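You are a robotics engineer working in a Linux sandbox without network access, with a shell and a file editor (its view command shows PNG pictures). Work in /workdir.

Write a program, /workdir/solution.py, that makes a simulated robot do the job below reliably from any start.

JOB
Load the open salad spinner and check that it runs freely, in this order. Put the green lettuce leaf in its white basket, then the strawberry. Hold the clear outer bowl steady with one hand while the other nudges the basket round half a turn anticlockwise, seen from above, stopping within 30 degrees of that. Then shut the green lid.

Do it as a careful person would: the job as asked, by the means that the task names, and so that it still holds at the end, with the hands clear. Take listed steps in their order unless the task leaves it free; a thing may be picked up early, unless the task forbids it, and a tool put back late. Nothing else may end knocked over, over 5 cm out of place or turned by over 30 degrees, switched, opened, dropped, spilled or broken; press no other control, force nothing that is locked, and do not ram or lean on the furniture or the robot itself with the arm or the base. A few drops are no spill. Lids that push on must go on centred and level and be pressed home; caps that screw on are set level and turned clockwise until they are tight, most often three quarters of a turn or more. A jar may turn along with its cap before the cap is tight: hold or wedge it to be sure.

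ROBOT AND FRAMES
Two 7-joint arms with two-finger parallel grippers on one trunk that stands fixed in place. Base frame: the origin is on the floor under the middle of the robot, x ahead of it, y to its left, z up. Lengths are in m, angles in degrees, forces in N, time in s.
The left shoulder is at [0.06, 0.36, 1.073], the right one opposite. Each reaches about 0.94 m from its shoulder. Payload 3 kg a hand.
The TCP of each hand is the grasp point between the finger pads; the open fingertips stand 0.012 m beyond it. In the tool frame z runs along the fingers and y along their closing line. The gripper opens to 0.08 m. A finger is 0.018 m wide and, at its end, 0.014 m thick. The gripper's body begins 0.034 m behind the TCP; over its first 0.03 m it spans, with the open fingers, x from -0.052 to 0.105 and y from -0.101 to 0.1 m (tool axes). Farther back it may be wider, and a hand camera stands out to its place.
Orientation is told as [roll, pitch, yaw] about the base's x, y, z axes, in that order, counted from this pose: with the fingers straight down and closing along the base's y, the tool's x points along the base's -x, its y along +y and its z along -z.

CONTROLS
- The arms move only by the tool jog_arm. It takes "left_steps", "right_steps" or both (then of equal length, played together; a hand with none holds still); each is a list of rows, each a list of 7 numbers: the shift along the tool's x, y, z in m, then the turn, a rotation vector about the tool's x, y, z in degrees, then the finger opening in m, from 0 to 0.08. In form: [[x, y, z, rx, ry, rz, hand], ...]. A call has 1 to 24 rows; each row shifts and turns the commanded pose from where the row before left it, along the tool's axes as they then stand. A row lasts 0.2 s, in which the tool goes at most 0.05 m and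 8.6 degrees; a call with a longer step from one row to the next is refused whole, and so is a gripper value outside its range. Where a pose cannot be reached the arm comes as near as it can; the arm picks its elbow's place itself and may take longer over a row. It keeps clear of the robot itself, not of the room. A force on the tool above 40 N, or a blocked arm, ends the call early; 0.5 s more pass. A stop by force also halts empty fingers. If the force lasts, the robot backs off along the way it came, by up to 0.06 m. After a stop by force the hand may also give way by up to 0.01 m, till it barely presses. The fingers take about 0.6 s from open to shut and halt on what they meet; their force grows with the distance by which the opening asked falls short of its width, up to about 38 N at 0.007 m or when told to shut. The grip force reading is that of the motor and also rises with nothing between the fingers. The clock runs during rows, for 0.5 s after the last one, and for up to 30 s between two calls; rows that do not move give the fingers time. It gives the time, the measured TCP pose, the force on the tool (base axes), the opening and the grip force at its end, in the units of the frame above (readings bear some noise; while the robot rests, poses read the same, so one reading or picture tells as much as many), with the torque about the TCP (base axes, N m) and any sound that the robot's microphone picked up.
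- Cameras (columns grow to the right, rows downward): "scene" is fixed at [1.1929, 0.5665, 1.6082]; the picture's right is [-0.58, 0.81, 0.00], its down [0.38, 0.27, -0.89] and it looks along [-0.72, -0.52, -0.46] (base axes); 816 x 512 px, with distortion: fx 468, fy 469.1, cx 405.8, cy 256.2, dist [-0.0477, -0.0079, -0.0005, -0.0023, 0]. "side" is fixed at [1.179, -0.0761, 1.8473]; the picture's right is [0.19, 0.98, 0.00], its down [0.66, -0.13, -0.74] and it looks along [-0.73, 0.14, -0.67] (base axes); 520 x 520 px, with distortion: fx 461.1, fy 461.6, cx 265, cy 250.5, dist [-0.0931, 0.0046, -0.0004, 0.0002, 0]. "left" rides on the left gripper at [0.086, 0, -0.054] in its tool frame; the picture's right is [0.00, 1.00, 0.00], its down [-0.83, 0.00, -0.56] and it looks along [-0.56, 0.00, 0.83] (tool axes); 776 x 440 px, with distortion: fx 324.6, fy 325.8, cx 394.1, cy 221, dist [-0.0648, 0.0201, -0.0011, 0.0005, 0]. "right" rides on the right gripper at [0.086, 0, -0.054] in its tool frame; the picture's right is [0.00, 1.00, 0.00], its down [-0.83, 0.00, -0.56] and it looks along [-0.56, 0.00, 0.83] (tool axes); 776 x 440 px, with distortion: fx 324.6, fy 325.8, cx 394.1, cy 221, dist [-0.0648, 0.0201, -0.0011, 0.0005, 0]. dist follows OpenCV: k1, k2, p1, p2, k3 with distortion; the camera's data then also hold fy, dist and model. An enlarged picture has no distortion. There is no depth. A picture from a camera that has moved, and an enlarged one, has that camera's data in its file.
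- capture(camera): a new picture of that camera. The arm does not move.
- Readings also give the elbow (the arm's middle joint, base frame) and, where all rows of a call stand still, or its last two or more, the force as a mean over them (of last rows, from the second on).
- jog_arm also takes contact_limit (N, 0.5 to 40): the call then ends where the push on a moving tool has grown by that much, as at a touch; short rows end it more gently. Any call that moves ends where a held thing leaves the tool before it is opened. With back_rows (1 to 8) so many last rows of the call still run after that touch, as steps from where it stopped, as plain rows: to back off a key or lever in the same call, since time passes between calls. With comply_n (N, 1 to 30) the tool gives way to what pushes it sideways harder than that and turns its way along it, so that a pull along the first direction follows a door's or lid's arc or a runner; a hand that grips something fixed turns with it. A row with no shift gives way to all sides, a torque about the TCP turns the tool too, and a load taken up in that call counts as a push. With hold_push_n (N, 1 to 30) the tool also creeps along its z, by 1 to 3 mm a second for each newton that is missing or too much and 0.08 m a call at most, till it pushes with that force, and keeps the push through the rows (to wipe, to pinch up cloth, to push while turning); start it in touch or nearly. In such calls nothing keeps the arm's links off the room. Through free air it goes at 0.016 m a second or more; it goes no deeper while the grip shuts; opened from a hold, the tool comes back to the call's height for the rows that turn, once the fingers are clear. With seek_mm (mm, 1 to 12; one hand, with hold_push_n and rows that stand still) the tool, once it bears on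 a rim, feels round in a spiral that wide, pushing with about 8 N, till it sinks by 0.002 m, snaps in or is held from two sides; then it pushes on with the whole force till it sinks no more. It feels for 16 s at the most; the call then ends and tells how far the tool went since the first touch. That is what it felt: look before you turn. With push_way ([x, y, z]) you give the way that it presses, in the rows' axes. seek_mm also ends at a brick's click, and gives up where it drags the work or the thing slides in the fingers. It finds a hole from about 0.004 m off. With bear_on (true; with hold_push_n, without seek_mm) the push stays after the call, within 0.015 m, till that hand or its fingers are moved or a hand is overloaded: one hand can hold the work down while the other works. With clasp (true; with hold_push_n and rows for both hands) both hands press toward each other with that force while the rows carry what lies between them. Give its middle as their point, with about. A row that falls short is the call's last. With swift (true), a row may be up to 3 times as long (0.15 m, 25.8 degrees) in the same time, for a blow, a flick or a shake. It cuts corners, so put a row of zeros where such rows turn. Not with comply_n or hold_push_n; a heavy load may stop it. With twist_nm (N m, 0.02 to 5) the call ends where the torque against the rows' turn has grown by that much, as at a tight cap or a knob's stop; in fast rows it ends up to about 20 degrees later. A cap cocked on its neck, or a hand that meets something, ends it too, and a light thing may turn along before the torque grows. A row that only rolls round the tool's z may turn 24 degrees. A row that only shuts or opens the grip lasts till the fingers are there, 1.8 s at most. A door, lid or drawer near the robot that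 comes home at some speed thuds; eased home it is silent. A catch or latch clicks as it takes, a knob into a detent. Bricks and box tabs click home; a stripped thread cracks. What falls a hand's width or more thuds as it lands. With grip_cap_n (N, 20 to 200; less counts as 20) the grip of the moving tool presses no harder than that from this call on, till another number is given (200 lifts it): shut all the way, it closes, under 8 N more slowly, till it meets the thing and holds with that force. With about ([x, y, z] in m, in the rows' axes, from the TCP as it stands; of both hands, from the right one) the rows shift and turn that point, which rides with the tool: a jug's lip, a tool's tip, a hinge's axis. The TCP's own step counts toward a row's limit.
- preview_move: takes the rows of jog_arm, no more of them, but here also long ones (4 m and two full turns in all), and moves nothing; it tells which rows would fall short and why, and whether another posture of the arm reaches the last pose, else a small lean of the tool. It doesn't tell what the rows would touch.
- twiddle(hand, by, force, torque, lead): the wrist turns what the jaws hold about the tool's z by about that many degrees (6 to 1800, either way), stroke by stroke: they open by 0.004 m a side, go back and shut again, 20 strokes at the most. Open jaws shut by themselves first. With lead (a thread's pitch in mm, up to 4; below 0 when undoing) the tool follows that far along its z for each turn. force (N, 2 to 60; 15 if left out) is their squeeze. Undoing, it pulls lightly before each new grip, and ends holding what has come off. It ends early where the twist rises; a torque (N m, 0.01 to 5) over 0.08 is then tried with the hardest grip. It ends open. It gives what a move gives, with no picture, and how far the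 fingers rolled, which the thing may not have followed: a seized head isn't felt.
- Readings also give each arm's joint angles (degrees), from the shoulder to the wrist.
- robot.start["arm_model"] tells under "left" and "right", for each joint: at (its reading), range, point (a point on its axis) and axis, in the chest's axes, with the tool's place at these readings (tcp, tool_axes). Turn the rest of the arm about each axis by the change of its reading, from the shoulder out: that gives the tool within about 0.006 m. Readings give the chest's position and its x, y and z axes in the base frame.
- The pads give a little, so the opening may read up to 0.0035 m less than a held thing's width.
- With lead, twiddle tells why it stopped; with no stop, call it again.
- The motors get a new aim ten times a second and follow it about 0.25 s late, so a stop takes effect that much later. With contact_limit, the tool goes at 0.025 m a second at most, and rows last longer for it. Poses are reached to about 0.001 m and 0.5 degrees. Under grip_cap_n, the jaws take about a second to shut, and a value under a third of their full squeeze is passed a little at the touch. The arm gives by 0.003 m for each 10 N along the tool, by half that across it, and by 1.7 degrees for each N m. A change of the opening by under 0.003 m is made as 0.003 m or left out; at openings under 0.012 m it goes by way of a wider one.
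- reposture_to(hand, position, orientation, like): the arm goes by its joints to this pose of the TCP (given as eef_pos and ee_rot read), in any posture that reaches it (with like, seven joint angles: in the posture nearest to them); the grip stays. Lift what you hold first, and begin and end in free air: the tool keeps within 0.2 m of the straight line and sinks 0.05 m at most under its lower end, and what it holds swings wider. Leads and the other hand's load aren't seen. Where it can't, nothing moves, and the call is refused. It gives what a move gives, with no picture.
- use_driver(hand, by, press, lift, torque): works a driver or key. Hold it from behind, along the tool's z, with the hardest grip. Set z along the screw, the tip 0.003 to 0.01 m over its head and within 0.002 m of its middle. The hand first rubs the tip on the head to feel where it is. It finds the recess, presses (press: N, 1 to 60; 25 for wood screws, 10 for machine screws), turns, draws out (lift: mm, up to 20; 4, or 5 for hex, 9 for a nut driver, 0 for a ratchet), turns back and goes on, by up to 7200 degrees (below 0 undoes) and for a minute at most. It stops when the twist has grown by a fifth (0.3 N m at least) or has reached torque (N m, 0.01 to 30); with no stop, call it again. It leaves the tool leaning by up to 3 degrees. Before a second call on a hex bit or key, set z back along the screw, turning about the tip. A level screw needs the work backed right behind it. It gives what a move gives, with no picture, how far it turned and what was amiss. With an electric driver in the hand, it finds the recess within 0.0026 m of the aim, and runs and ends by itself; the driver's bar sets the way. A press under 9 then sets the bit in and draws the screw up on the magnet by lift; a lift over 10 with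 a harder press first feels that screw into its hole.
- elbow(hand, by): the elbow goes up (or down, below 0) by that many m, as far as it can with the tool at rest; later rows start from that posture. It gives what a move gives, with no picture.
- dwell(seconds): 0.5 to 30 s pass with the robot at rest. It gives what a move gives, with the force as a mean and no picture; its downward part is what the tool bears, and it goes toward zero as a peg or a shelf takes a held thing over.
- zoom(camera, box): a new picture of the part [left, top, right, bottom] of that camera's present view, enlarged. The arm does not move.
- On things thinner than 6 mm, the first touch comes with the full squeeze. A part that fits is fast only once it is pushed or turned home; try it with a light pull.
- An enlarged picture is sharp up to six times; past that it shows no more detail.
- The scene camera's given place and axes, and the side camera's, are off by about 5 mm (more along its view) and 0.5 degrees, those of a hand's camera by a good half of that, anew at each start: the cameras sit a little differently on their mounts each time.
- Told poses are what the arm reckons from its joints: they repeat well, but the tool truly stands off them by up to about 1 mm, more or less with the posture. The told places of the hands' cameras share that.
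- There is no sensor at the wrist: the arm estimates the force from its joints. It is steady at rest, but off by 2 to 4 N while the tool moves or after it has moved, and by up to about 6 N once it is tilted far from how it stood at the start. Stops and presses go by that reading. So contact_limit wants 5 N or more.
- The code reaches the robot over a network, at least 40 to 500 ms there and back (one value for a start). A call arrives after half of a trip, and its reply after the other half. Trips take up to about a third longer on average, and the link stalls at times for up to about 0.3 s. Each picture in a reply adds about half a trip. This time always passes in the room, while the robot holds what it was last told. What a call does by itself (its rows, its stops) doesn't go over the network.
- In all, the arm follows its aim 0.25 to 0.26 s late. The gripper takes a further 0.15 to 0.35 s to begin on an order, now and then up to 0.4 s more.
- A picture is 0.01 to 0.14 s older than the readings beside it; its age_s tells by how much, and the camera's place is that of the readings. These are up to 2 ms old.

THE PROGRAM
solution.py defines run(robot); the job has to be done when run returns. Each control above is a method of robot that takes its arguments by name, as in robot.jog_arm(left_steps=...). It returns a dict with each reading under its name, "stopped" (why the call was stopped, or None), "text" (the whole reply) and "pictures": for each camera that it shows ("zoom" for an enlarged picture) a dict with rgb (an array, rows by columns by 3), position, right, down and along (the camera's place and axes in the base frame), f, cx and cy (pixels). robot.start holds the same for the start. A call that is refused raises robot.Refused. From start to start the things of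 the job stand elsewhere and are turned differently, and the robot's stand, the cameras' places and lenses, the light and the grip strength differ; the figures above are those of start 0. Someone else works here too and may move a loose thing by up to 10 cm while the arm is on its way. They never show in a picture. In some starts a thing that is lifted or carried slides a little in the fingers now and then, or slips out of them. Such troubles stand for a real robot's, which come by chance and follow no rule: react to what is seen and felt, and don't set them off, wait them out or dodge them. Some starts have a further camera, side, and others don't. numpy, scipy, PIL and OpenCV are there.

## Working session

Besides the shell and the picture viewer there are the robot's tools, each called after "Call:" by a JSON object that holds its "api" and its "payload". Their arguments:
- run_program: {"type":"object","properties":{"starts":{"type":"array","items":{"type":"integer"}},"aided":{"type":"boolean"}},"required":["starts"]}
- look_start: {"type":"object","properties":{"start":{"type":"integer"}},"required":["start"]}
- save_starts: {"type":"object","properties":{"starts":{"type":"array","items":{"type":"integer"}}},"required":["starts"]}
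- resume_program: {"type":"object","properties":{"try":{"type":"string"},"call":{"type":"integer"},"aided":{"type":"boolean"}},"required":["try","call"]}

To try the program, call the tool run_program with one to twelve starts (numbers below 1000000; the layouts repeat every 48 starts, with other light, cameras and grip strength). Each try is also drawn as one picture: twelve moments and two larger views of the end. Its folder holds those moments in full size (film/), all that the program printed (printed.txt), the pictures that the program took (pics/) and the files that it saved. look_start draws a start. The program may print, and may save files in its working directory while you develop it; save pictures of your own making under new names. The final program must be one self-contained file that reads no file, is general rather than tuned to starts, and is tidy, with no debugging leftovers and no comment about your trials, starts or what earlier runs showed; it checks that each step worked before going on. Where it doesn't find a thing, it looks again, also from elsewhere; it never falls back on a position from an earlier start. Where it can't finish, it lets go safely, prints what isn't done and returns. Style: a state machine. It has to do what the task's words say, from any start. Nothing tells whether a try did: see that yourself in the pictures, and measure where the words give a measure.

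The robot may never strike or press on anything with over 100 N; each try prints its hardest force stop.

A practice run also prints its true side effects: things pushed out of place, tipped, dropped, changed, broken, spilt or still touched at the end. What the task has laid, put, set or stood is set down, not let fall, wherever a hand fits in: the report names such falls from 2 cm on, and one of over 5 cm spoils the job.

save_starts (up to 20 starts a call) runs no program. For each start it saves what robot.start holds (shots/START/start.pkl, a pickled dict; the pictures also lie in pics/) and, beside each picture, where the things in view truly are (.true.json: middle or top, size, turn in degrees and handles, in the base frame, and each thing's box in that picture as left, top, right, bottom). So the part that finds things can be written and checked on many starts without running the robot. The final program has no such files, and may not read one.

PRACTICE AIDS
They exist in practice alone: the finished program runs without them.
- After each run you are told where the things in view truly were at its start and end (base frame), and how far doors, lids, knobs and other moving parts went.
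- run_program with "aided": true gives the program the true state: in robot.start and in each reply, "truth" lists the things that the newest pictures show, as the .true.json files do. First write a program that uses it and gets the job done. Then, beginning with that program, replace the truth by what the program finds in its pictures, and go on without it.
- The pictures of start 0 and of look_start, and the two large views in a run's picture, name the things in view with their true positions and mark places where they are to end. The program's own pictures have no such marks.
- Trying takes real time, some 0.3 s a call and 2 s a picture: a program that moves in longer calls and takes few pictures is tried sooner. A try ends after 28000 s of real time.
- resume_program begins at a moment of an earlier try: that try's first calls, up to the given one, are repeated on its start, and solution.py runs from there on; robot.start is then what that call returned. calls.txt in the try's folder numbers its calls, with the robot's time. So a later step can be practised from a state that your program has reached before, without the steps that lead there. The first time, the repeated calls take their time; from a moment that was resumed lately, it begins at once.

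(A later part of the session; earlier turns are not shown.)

View /workdir/tmp/sheet.png

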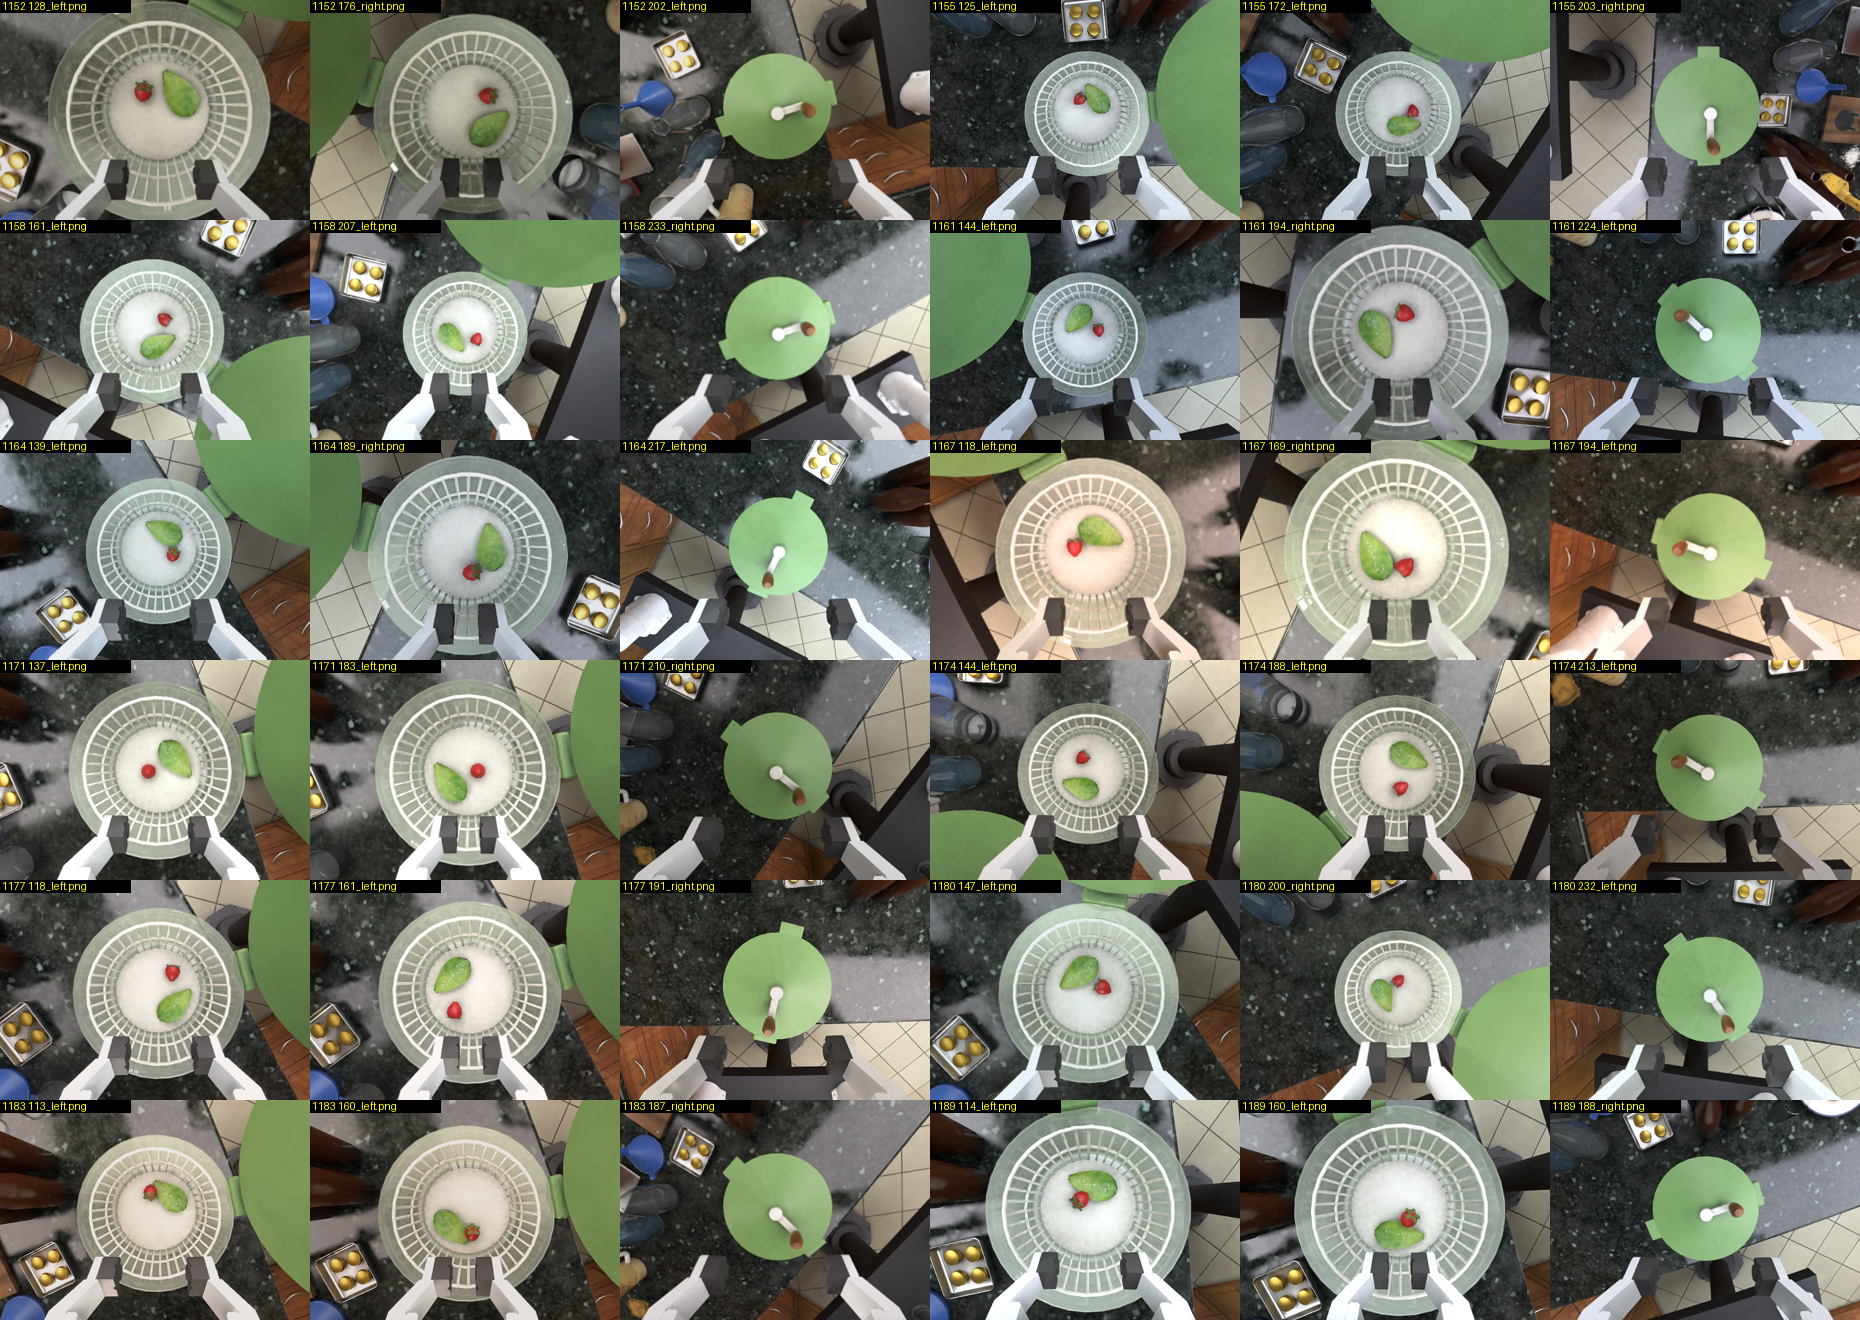

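Call:
{"api": "run_program", "payload": {"starts": [1153,1156,1159,1162,1165,1168,1172,1175,1186,1191,1194,1197]}}

```text
start 1153: the program ran to its end; ended at 334 s after 159 calls; force stops 0; side effects: none; picture: runs/102_start1153/film.png
truly, at the start (base frame, m): lettuce leaf middle [0.637, -0.223, 0.904], turned -78.0 degrees; salad spinner basket top [0.706, 0.12, 0.916], turned -90.0 degrees; strawberry middle [0.541, 0.183, 0.914], turned -139.0 degrees; salad spinner middle [0.714, 0.12, 0.964], turned -90.0 degrees; salad spinner basket middle [0.706, 0.12, 0.947], turned to 0.0 degrees (shut 0.0, open 360.0); salad spinner lid middle [0.879, 0.12, 1.158], turned to 105.0 degrees (shut 0.0, open 105.0)
truly, at the end (base frame, m): strawberry middle [0.654, 0.144, 0.929], turned -88.0 degrees; salad spinner middle [0.703, 0.12, 0.964], turned -88.0 degrees; salad spinner basket middle [0.696, 0.119, 0.947], turned to 176.2 degrees (shut 0.0, open 360.0); salad spinner lid middle [0.694, 0.119, 1.029], turned to -0.0 degrees (shut 0.0, open 105.0)
truly, parts that move: salad spinner basket turns from 0 (shut) to 360 (open) degrees: 0 at the start, -0.1 to 0 on the way, -0 at the end; salad spinner lid turns from 0 (shut) to 105 (open) degrees: 105 at the start, -0 to 105 on the way, -0 at the end; salad spinner crank turns from 0 (shut) to 360 (open) degrees: 0 at the start, -0.2 to 0 on the way, -0.1 at the end; cutlery top drawer slides from 0 (shut) to 380 (open) mm: 0 at the start, 0 to 0 on the way, 0 at the end; cutlery second drawer slides from 0 (shut) to 380 (open) mm: 0 at the start, 0 to 0 on the way, 0 at the end; salad spinner basket turns from 0 (shut) to 360 (open) degrees: -0 at the start, -0 to 176.5 on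 the way, 176.5 at the end; salad spinner basket turns from 0 (shut) to 360 (open) degrees: -0 at the start, -0.5 to 58.4 on the way, 58.1 at the end; salad spinner basket turns from 0 (shut) to 360 (open) degrees: 87.5 at the start, 87.5 to 176.9 on the way, 176.9 at the end
The job is done.

start 1156: the program ran to its end; ended at 372 s after 189 calls; force stops 0; side effects: none; picture: runs/102_start1156/film.png
truly, at the start (base frame, m): lettuce leaf middle [0.766, -0.307, 0.904], turned 139.0 degrees; salad spinner basket top [0.681, 0.028, 0.916], turned 81.0 degrees; strawberry middle [0.588, 0.299, 0.914], turned -34.0 degrees; salad spinner middle [0.674, 0.029, 0.964], turned 81.0 degrees; salad spinner basket middle [0.681, 0.028, 0.947], turned to -0.0 degrees (shut 0.0, open 360.0); salad spinner lid middle [0.51, 0.054, 1.158], turned to 105.0 degrees (shut 0.0, open 105.0); salad spinner crank middle [0.475, 0.059, 1.103], turned to -0.0 degrees (shut 0.0, open 360.0)
truly, at the end (base frame, m): lettuce leaf middle [0.719, 0.021, 0.92], turned 153.0 degrees; salad spinner middle [0.675, 0.03, 0.964], turned 81.0 degrees; salad spinner basket middle [0.683, 0.028, 0.947], turned to 180.0 degrees (shut 0.0, open 360.0); salad spinner lid middle [0.685, 0.028, 1.029], turned to -0.0 degrees (shut 0.0, open 105.0)
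truly, parts that move: salad spinner basket turns from 0 (shut) to 360 (open) degrees: -0 at the start, -0 to 0.6 on the way, 0.5 at the end; salad spinner lid turns from 0 (shut) to 105 (open) degrees: 105 at the start, -0 to 105 on the way, -0 at the end; salad spinner crank turns from 0 (shut) to 360 (open) degrees: -0 at the start, -0 to -0 on the way, 0 at the end; cutlery top drawer slides from 0 (shut) to 380 (open) mm: 0 at the start, 0 to 0 on the way, 0 at the end; food dehydrator heat dial turns from 0 (shut) to 180 (open) degrees: 0 at the start, 0 to 0 on the way, 0 at the end; food dehydrator door turns from 0 (shut) to 110 (open) degrees: 0 at the start, 0 to 0 on the way, 0 at the end; salad spinner basket turns from 0 (shut) to 360 (open) degrees: 0.5 at the start, 0.5 to 180 on the way, 180 at the end; salad spinner basket turns from 0 (shut) to 360 (open) degrees: 0.9 at the start, 0.9 to 179.7 on the way, 179.7 at the end
The job is done.

start 1159: the program ran to its end; ended at 362 s after 178 calls; force stops 0; side effects: none; picture: runs/102_start1159/film.png
truly, at the start (base frame, m): lettuce leaf middle [0.683, -0.415, 0.904], turned -78.0 degrees; salad spinner basket top [0.807, 0.116, 0.916], turned 83.0 degrees; strawberry middle [0.793, 0.397, 0.914], turned 125.0 degrees; salad spinner middle [0.8, 0.117, 0.964], turned 83.0 degrees; salad spinner basket middle [0.807, 0.116, 0.947], turned to 0.0 degrees (shut 0.0, open 360.0); salad spinner lid middle [0.636, 0.139, 1.158], turned to 105.0 degrees (shut 0.0, open 105.0)
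truly, at the end (base frame, m): lettuce leaf middle [0.837, 0.156, 0.92], turned -169.0 degrees; salad spinner middle [0.806, 0.118, 0.964], turned 83.0 degrees; salad spinner basket middle [0.814, 0.117, 0.947], turned to 175.5 degrees (shut 0.0, open 360.0); salad spinner lid middle [0.815, 0.116, 1.029], turned to -0.0 degrees (shut 0.0, open 105.0); food dehydrator heat dial middle [0.21, 0.916, 1.137], turned to 0.0 degrees (shut 0.0, open 180.0)
truly, parts that move: salad spinner basket turns from 0 (shut) to 360 (open) degrees: 0 at the start, 0 to 0.1 on the way, 0.1 at the end; salad spinner lid turns from 0 (shut) to 105 (open) degrees: 105 at the start, -0 to 105 on the way, -0 at the end; food dehydrator heat dial turns from 0 (shut) to 180 (open) degrees: 0 at the start, 0 to 0 on the way, 0 at the end; salad spinner crank turns from 0 (shut) to 360 (open) degrees: -0 at the start, -0 to -0 on the way, -0 at the end; cutlery top drawer slides from 0 (shut) to 380 (open) mm: 0 at the start, 0 to 0 on the way, 0 at the end; soda maker locking bolt slides from 0 (shut) to 22 (open) mm: 0 at the start, 0 to 0 on the way, 0 at the end; food dehydrator door turns from 0 (shut) to 110 (open) degrees: 0 at the start, 0 to 0 on the way, 0 at the end; cutlery second drawer slides from 0 (shut) to 380 (open) mm: 0 at the start, 0 to 0 on the way, 0 at the end
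The job is done.

start 1162: the program ran to its end; ended at 532 s after 247 calls; force stops 0; side effects: none; picture: runs/102_start1162/film.png
truly, at the start (base frame, m): lettuce leaf middle [0.553, -0.31, 0.904], turned 113.0 degrees; salad spinner basket top [0.649, -0.029, 0.916], turned 38.0 degrees; strawberry middle [0.518, 0.229, 0.914], turned 103.0 degrees; salad spinner middle [0.644, -0.023, 0.964], turned 38.0 degrees; salad spinner basket middle [0.649, -0.029, 0.947], turned to -0.0 degrees (shut 0.0, open 360.0); salad spinner lid middle [0.542, 0.107, 1.158], turned to 105.0 degrees (shut 0.0, open 105.0); salad spinner crank middle [0.52, 0.135, 1.103], turned to -0.0 degrees (shut 0.0, open 360.0)
truly, at the end (base frame, m): lettuce leaf middle [0.649, -0.071, 0.92], turned -88.0 degrees; salad spinner middle [0.646, -0.024, 0.964], turned 42.0 degrees; salad spinner basket middle [0.651, -0.029, 0.947], turned to 181.3 degrees (shut 0.0, open 360.0); salad spinner lid middle [0.652, -0.031, 1.029], turned to -0.0 degrees (shut 0.0, open 105.0)
truly, parts that move: salad spinner basket turns from 0 (shut) to 360 (open) degrees: -0 at the start, -0.2 to 182.4 on the way, 182.3 at the end; salad spinner lid turns from 0 (shut) to 105 (open) degrees: 105 at the start, -0 to 105 on the way, -0 at the end; salad spinner crank turns from 0 (shut) to 360 (open) degrees: -0 at the start, -0.5 to -0 on the way, -0.4 at the end; cutlery top drawer slides from 0 (shut) to 380 (open) mm: 0 at the start, 0 to 0 on the way, 0 at the end; salad spinner basket turns from 0 (shut) to 360 (open) degrees: -0.1 at the start, -0.1 to -0.1 on the way, -0.1 at the end; salad spinner basket turns from 0 (shut) to 360 (open) degrees: 181.5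 at the start, 181.5 to 181.5 on the way, 181.5 at the end; salad spinner basket turns from 0 (shut) to 360 (open) degrees: 181.3 at the start, 181.3 to 181.3 on the way, 181.3 at the end; salad spinner basket turns from 0 (shut) to 360 (open) degrees: 181.2 at the start, 181.2 to 181.2 on the way, 181.2 at the end
pick: the lettuce leaf has slipped out
pick: the lettuce leaf has slipped out
The job is done.

start 1165: the program ran to its end; ended at 385 s after 220 calls; force stops 0; side effects: none; picture: runs/102_start1165/film.png
truly, at the start (base frame, m): lettuce leaf middle [0.805, -0.265, 0.904], turned 96.0 degrees; salad spinner basket top [0.781, -0.065, 0.916], turned -177.0 degrees; strawberry middle [0.683, 0.195, 0.914], turned 88.0 degrees; salad spinner middle [0.781, -0.072, 0.964], turned -177.0 degrees; salad spinner basket middle [0.781, -0.065, 0.947], turned to -0.0 degrees (shut 0.0, open 360.0); salad spinner lid middle [0.791, -0.237, 1.158], turned to 105.0 degrees (shut 0.0, open 105.0)
truly, at the end (base frame, m): lettuce leaf middle [0.751, -0.088, 0.92], turned -9.0 degrees; salad spinner basket top [0.779, -0.064, 0.916], turned -1.0 degrees; strawberry middle [0.796, -0.033, 0.93], turned 89.0 degrees; salad spinner middle [0.779, -0.071, 0.964], turned -177.0 degrees; salad spinner basket middle [0.779, -0.064, 0.947], turned to 176.8 degrees (shut 0.0, open 360.0); salad spinner lid middle [0.779, -0.062, 1.029], turned to -0.0 degrees (shut 0.0, open 105.0); food dehydrator heat dial middle [0.16, 0.816, 1.137], turned to 0.0 degrees (shut 0.0, open 180.0)
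truly, parts that move: salad spinner basket turns from 0 (shut) to 360 (open) degrees: -0 at the start, -0 to 0.1 on the way, 0.1 at the end; salad spinner lid turns from 0 (shut) to 105 (open) degrees: 105 at the start, -0 to 105 on the way, -0 at the end; food dehydrator heat dial turns from 0 (shut) to 180 (open) degrees: 0 at the start, 0 to 0 on the way, 0 at the end; salad spinner crank turns from 0 (shut) to 360 (open) degrees: -0 at the start, -0.1 to -0 on the way, -0.1 at the end; cutlery top drawer slides from 0 (shut) to 380 (open) mm: 0 at the start, 0 to 0 on the way, 0 at the end; cutlery second drawer slides from 0 (shut) to 380 (open) mm: 0 at the start, 0 to 0 on the way, 0 at the end; soda maker locking bolt slides from 0 (shut) to 22 (open) mm: 0 at the start, 0 to 0 on the way, 0 at the end; salad spinner basket turns from 0 (shut) to 360 (open) degrees: 0.1 at the start, -0.1 to 176.2 on the way, 176.2 at the end
The job is done.

start 1168: the program ran to its end; ended at 290 s after 157 calls; force stops 0; side effects: none; picture: runs/102_start1168/film.png
truly, at the start (base frame, m): lettuce leaf middle [0.56, -0.193, 0.904], turned 109.0 degrees; salad spinner basket top [0.625, 0.033, 0.916], turned -71.0 degrees; strawberry middle [0.754, 0.445, 0.914], turned -116.0 degrees; salad spinner middle [0.632, 0.035, 0.964], turned -71.0 degrees; salad spinner basket middle [0.625, 0.033, 0.947], turned to -0.0 degrees (shut 0.0, open 360.0); salad spinner lid middle [0.788, 0.09, 1.158], turned to 105.0 degrees (shut 0.0, open 105.0)
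truly, at the end (base frame, m): lettuce leaf middle [0.632, -0.009, 0.92], turned -75.0 degrees; salad spinner middle [0.629, 0.034, 0.964], turned -71.0 degrees; salad spinner basket middle [0.622, 0.032, 0.947], turned to 180.5 degrees (shut 0.0, open 360.0); salad spinner lid middle [0.62, 0.031, 1.029], turned to -0.0 degrees (shut 0.0, open 105.0)
truly, parts that move: salad spinner basket turns from 0 (shut) to 360 (open) degrees: -0 at the start, -0 to 180.5 on the way, 180.5 at the end; salad spinner lid turns from 0 (shut) to 105 (open) degrees: 105 at the start, -0 to 105 on the way, -0 at the end; basin cupboard left door turns from 0 (shut) to 102 (open) degrees: 0 at the start, 0 to 0 on the way, 0 at the end; cutlery top drawer slides from 0 (shut) to 380 (open) mm: 0 at the start, 0 to 0 on the way, 0 at the end; cutlery second drawer slides from 0 (shut) to 380 (open) mm: 0 at the start, 0 to 0 on the way, 0 at the end; salad spinner basket turns from 0 (shut) to 360 (open) degrees: 180.5 at the start, 180.5 to 180.5 on the way, 180.5 at the end; soda maker locking bolt slides from 0 (shut) to 22 (open) mm: 0 at the start, 0 to 0 on the way, 0 at the end; soda maker ram slides from -2 (shut) to 51 (open) mm: 0 at the start, 0 to 0 on the way, 0 at the end
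The job is done.

start 1172: the program ran to its end; ended at 348 s after 181 calls; force stops 0; side effects: none; picture: runs/102_start1172/film.png
truly, at the start (base frame, m): lettuce leaf middle [0.758, -0.453, 0.904], turned 159.0 degrees; salad spinner basket top [0.704, -0.051, 0.916], turned 8.0 degrees; strawberry middle [0.669, 0.469, 0.914], turned 149.0 degrees; salad spinner middle [0.703, -0.044, 0.964], turned 8.0 degrees; salad spinner basket middle [0.704, -0.051, 0.947], turned to -0.0 degrees (shut 0.0, open 360.0); salad spinner lid middle [0.679, 0.12, 1.158], turned to 105.0 degrees (shut 0.0, open 105.0); salad spinner crank middle [0.674, 0.156, 1.103], turned to -0.0 degrees (shut 0.0, open 360.0)
truly, at the end (base frame, m): lettuce leaf middle [0.709, -0.017, 0.92], turned 83.0 degrees; strawberry middle [0.687, -0.084, 0.93], turned 79.0 degrees; salad spinner middle [0.704, -0.047, 0.964], turned 8.0 degrees; salad spinner basket middle [0.705, -0.055, 0.947], turned to 173.1 degrees (shut 0.0, open 360.0); salad spinner lid middle [0.705, -0.057, 1.029], turned to -0.0 degrees (shut 0.0, open 105.0); food dehydrator heat dial middle [0.26, 0.916, 1.137], turned to 0.0 degrees (shut 0.0, open 180.0)
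truly, parts that move: salad spinner basket turns from 0 (shut) to 360 (open) degrees: -0 at the start, -0.3 to 173.1 on the way, 173.1 at the end; salad spinner lid turns from 0 (shut) to 105 (open) degrees: 105 at the start, -0 to 105 on the way, -0 at the end; salad spinner crank turns from 0 (shut) to 360 (open) degrees: -0 at the start, -0 to 0.1 on the way, 0.1 at the end; food dehydrator heat dial turns from 0 (shut) to 180 (open) degrees: 0 at the start, 0 to 0 on the way, 0 at the end; food dehydrator door turns from 0 (shut) to 110 (open) degrees: 0 at the start, 0 to 0 on the way, 0 at the end; cutlery top drawer slides from 0 (shut) to 380 (open) mm: 0 at the start, 0 to 0 on the way, 0 at the end; salad spinner basket turns from 0 (shut) to 360 (open) degrees: 28.3 at the start, 28.3 to 173.2 on the way, 173.2 at the end; salad spinner basket turns from 0 (shut) to 360 (open) degrees: 173.5 at the start, 173.5 to 173.5 on the way, 173.5 at the end
The job is done.

start 1175: the program ran to its end; ended at 284 s after 161 calls; force stops 0; side effects: none; picture: runs/102_start1175/film.png
truly, at the start (base frame, m): lettuce leaf middle [0.566, -0.242, 0.904], turned -113.0 degrees; salad spinner basket top [0.598, 0.02, 0.916], turned -90.0 degrees; strawberry middle [0.707, 0.45, 0.914], turned 84.0 degrees; salad spinner middle [0.606, 0.02, 0.964], turned -90.0 degrees; salad spinner basket middle [0.598, 0.02, 0.947], turned to -0.0 degrees (shut 0.0, open 360.0); salad spinner lid middle [0.771, 0.02, 1.158], turned to 105.0 degrees (shut 0.0, open 105.0)
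truly, at the end (base frame, m): lettuce leaf middle [0.604, -0.018, 0.92], turned 98.0 degrees; salad spinner middle [0.604, 0.021, 0.964], turned -90.0 degrees; salad spinner basket middle [0.597, 0.021, 0.947], turned to 176.1 degrees (shut 0.0, open 360.0); salad spinner lid middle [0.595, 0.021, 1.029], turned to -0.0 degrees (shut 0.0, open 105.0)
truly, parts that move: salad spinner basket turns from 0 (shut) to 360 (open) degrees: -0 at the start, -0 to 0.1 on the way, 0.1 at the end; salad spinner lid turns from 0 (shut) to 105 (open) degrees: 105 at the start, -0 to 105 on the way, -0 at the end; salad spinner crank turns from 0 (shut) to 360 (open) degrees: -0 at the start, -0.2 to -0 on the way, -0.2 at the end; cutlery top drawer slides from 0 (shut) to 380 (open) mm: 0 at the start, 0 to 0 on the way, 0 at the end; cutlery second drawer slides from 0 (shut) to 380 (open) mm: 0 at the start, 0 to 0 on the way, 0 at the end; salad spinner basket turns from 0 (shut) to 360 (open) degrees: 0 at the start, -0.4 to 176.1 on the way, 176.1 at the end; salad spinner basket turns from 0 (shut) to 360 (open) degrees: 175.9 at the start, 175.8 to 176.1 on the way, 176.1 at the end; soda maker locking bolt slides from 0 (shut) to 22 (open) mm: 0 at the start, 0 to 0 on the way, 0 at the end
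The job is done.

start 1186: the program ran to its end; ended at 334 s after 185 calls; force stops 0; side effects: none; picture: runs/102_start1186/film.png
truly, at the start (base frame, m): lettuce leaf middle [0.562, -0.228, 0.904], turned 118.0 degrees; salad spinner basket top [0.629, -0.013, 0.916], turned 97.0 degrees; strawberry middle [0.836, 0.24, 0.914], turned 38.0 degrees; salad spinner middle [0.622, -0.014, 0.964], turned 97.0 degrees; salad spinner basket middle [0.629, -0.013, 0.947], turned to -0.0 degrees (shut 0.0, open 360.0); salad spinner lid middle [0.458, -0.036, 1.158], turned to 105.0 degrees (shut 0.0, open 105.0); salad spinner crank middle [0.422, -0.04, 1.103], turned to -0.0 degrees (shut 0.0, open 360.0)
truly, at the end (base frame, m): lettuce leaf middle [0.646, -0.051, 0.92], turned -63.0 degrees; salad spinner basket top [0.63, -0.011, 0.916], turned -83.0 degrees; strawberry middle [0.641, 0.005, 0.93], turned -126.0 degrees; salad spinner middle [0.622, -0.012, 0.964], turned 97.0 degrees; salad spinner basket middle [0.63, -0.011, 0.947], turned to 179.4 degrees (shut 0.0, open 360.0); salad spinner lid middle [0.631, -0.011, 1.029], turned to -0.0 degrees (shut 0.0, open 105.0); food dehydrator heat dial middle [0.16, 0.866, 1.137], turned to 0.0 degrees (shut 0.0, open 180.0)
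truly, parts that move: salad spinner basket turns from 0 (shut) to 360 (open) degrees: -0 at the start, -0 to 0.1 on the way, 0.1 at the end; salad spinner lid turns from 0 (shut) to 105 (open) degrees: 105 at the start, -0 to 105 on the way, -0 at the end; salad spinner crank turns from 0 (shut) to 360 (open) degrees: -0 at the start, -0 to 0.2 on the way, 0.2 at the end; food dehydrator heat dial turns from 0 (shut) to 180 (open) degrees: 0 at the start, 0 to 0 on the way, 0 at the end; basin cupboard left door turns from 0 (shut) to 102 (open) degrees: 0 at the start, 0 to 0 on the way, 0 at the end; cutlery top drawer slides from 0 (shut) to 380 (open) mm: 0 at the start, 0 to 0 on the way, 0 at the end; soda maker ram slides from -2 (shut) to 51 (open) mm: 0 at the start, 0 to 0 on the way, 0 at the end; soda maker vent button slides from 0 (shut) to 3 (open) mm: -0 at the start, -0 to -0 on the way, -0 at the end
pick: the lettuce leaf has been moved
The job is done.

start 1191: the program ran to its end; ended at 407 s after 227 calls; force stops 0; side effects: none; picture: runs/102_start1191/film.png
truly, at the start (base frame, m): lettuce leaf middle [0.789, -0.348, 0.904], turned -27.0 degrees; salad spinner basket top [0.727, 0.013, 0.916], turned 117.0 degrees; strawberry middle [0.804, 0.339, 0.914], turned -51.0 degrees; salad spinner middle [0.72, 0.01, 0.964], turned 117.0 degrees; salad spinner basket middle [0.727, 0.013, 0.947], turned to -0.0 degrees (shut 0.0, open 360.0); salad spinner lid middle [0.572, -0.064, 1.158], turned to 105.0 degrees (shut 0.0, open 105.0); salad spinner crank middle [0.54, -0.08, 1.103], turned to -0.0 degrees (shut 0.0, open 360.0)
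truly, at the end (base frame, m): lettuce leaf middle [0.7, 0.012, 0.92], turned 166.0 degrees; strawberry middle [0.767, 0.04, 0.93], turned 73.0 degrees; salad spinner middle [0.721, 0.012, 0.964], turned 116.0 degrees; salad spinner basket middle [0.728, 0.015, 0.947], turned to 178.8 degrees (shut 0.0, open 360.0); salad spinner lid middle [0.73, 0.016, 1.029], turned to -0.0 degrees (shut 0.0, open 105.0)
truly, parts that move: salad spinner basket turns from 0 (shut) to 360 (open) degrees: -0 at the start, -0.1 to -0 on the way, -0.1 at the end; salad spinner lid turns from 0 (shut) to 105 (open) degrees: 105 at the start, 0 to 105 on the way, -0 at the end; salad spinner crank turns from 0 (shut) to 360 (open) degrees: -0 at the start, -0 to 0.4 on the way, 0.3 at the end; cutlery top drawer slides from 0 (shut) to 380 (open) mm: 0 at the start, 0 to 0 on the way, 0 at the end; salad spinner basket turns from 0 (shut) to 360 (open) degrees: 0.2 at the start, 0.2 to 0.2 on the way, 0.2 at the end; salad spinner basket turns from 0 (shut) to 360 (open) degrees: 0.2 at the start, -0.3 to 180 on the way, 179.9 at the end; salad spinner basket turns from 0 (shut) to 360 (open) degrees: 179.1 at the start, 179.1 to 179.1 on the way, 179.1 at the end; salad spinner basket turns from 0 (shut) to 360 (open) degrees: 178.9 at the start, 178.9 to 178.9 on the way, 178.9 at the end
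place: stopped in row 3 (right hand): the force on the tool changed by as much as was asked; the commanded pose now lies on the row's line, as far along as the tool got
The job is done.

start 1194: the program ran to its end; ended at 284 s after 158 calls; force stops 0; side effects: none; picture: runs/102_start1194/film.png
truly, at the start (base frame, m): lettuce leaf middle [0.594, -0.376, 0.904], turned -99.0 degrees; salad spinner basket top [0.603, 0.02, 0.916], turned -90.0 degrees; strawberry middle [0.757, 0.296, 0.914], turned 123.0 degrees; salad spinner middle [0.61, 0.02, 0.964], turned -90.0 degrees; salad spinner basket middle [0.603, 0.02, 0.947], turned to -0.0 degrees (shut 0.0, open 360.0); salad spinner lid middle [0.776, 0.02, 1.158], turned to 105.0 degrees (shut 0.0, open 105.0)
truly, at the end (base frame, m): lettuce leaf middle [0.611, 0.049, 0.92], turned 145.0 degrees; salad spinner middle [0.606, 0.018, 0.964], turned -90.0 degrees; salad spinner basket middle [0.598, 0.018, 0.947], turned to 180.1 degrees (shut 0.0, open 360.0); salad spinner lid middle [0.596, 0.018, 1.029], turned to -0.0 degrees (shut 0.0, open 105.0)
truly, parts that move: salad spinner basket turns from 0 (shut) to 360 (open) degrees: -0 at the start, -0 to 0.4 on the way, 0.4 at the end; salad spinner lid turns from 0 (shut) to 105 (open) degrees: 105 at the start, -0 to 105 on the way, -0 at the end; salad spinner crank turns from 0 (shut) to 360 (open) degrees: -0 at the start, -0 to 0.4 on the way, 0.4 at the end; cutlery top drawer slides from 0 (shut) to 380 (open) mm: 0 at the start, 0 to 0 on the way, 0 at the end; cutlery second drawer slides from 0 (shut) to 380 (open) mm: 0 at the start, 0 to 0 on the way, 0 at the end; salad spinner basket turns from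 0 (shut) to 360 (open) degrees: 0.4 at the start, 0.2 to 180.2 on the way, 180.2 at the end; salad spinner basket turns from 0 (shut) to 360 (open) degrees: 0.4 at the start, 0.4 to 180.2 on the way, 180.1 at the end; soda maker locking bolt slides from 0 (shut) to 22 (open) mm: 0 at the start, 0 to 0 on the way, 0 at the end
The job is done.

start 1197: the program ran to its end; ended at 341 s after 168 calls; force stops 0; side effects: none; picture: runs/102_start1197/film.png
truly, at the start (base frame, m): lettuce leaf middle [0.679, -0.324, 0.904], turned -146.0 degrees; salad spinner basket top [0.726, 0.043, 0.916], turned 17.0 degrees; strawberry middle [0.723, 0.289, 0.914], turned 27.0 degrees; salad spinner middle [0.724, 0.05, 0.964], turned 17.0 degrees; salad spinner basket middle [0.726, 0.043, 0.947], turned to -0.0 degrees (shut 0.0, open 360.0); salad spinner lid middle [0.677, 0.209, 1.158], turned to 105.0 degrees (shut 0.0, open 105.0)
truly, at the end (base frame, m): strawberry middle [0.742, 0.058, 0.93], turned 48.0 degrees; salad spinner middle [0.722, 0.047, 0.964], turned 17.0 degrees; salad spinner basket middle [0.724, 0.04, 0.947], turned to 168.0 degrees (shut 0.0, open 360.0); salad spinner lid middle [0.725, 0.038, 1.029], turned to -0.0 degrees (shut 0.0, open 105.0); food dehydrator heat dial middle [0.21, 0.866, 1.137], turned to 0.0 degrees (shut 0.0, open 180.0)
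truly, parts that move: salad spinner basket turns from 0 (shut) to 360 (open) degrees: -0 at the start, -0.3 to -0 on the way, -0.3 at the end; salad spinner lid turns from 0 (shut) to 105 (open) degrees: 105 at the start, 0 to 105 on the way, -0 at the end; food dehydrator heat dial turns from 0 (shut) to 180 (open) degrees: 0 at the start, 0 to 0 on the way, 0 at the end; salad spinner crank turns from 0 (shut) to 360 (open) degrees: 0 at the start, 0 to 0.1 on the way, 0 at the end; cutlery top drawer slides from 0 (shut) to 380 (open) mm: 0 at the start, 0 to 0 on the way, 0 at the end; food dehydrator door turns from 0 (shut) to 110 (open) degrees: 0 at the start, 0 to 0 on the way, 0 at the end; soda maker locking bolt slides from 0 (shut) to 22 (open) mm: 0 at the start, 0 to 0 on the way, 0 at the end; soda maker vent button slides from 0 (shut) to 3 (open) mm: -0 at the start, -0 to -0 on the way, -0 at the end
pick: the left arm took another posture
The job is done.
```

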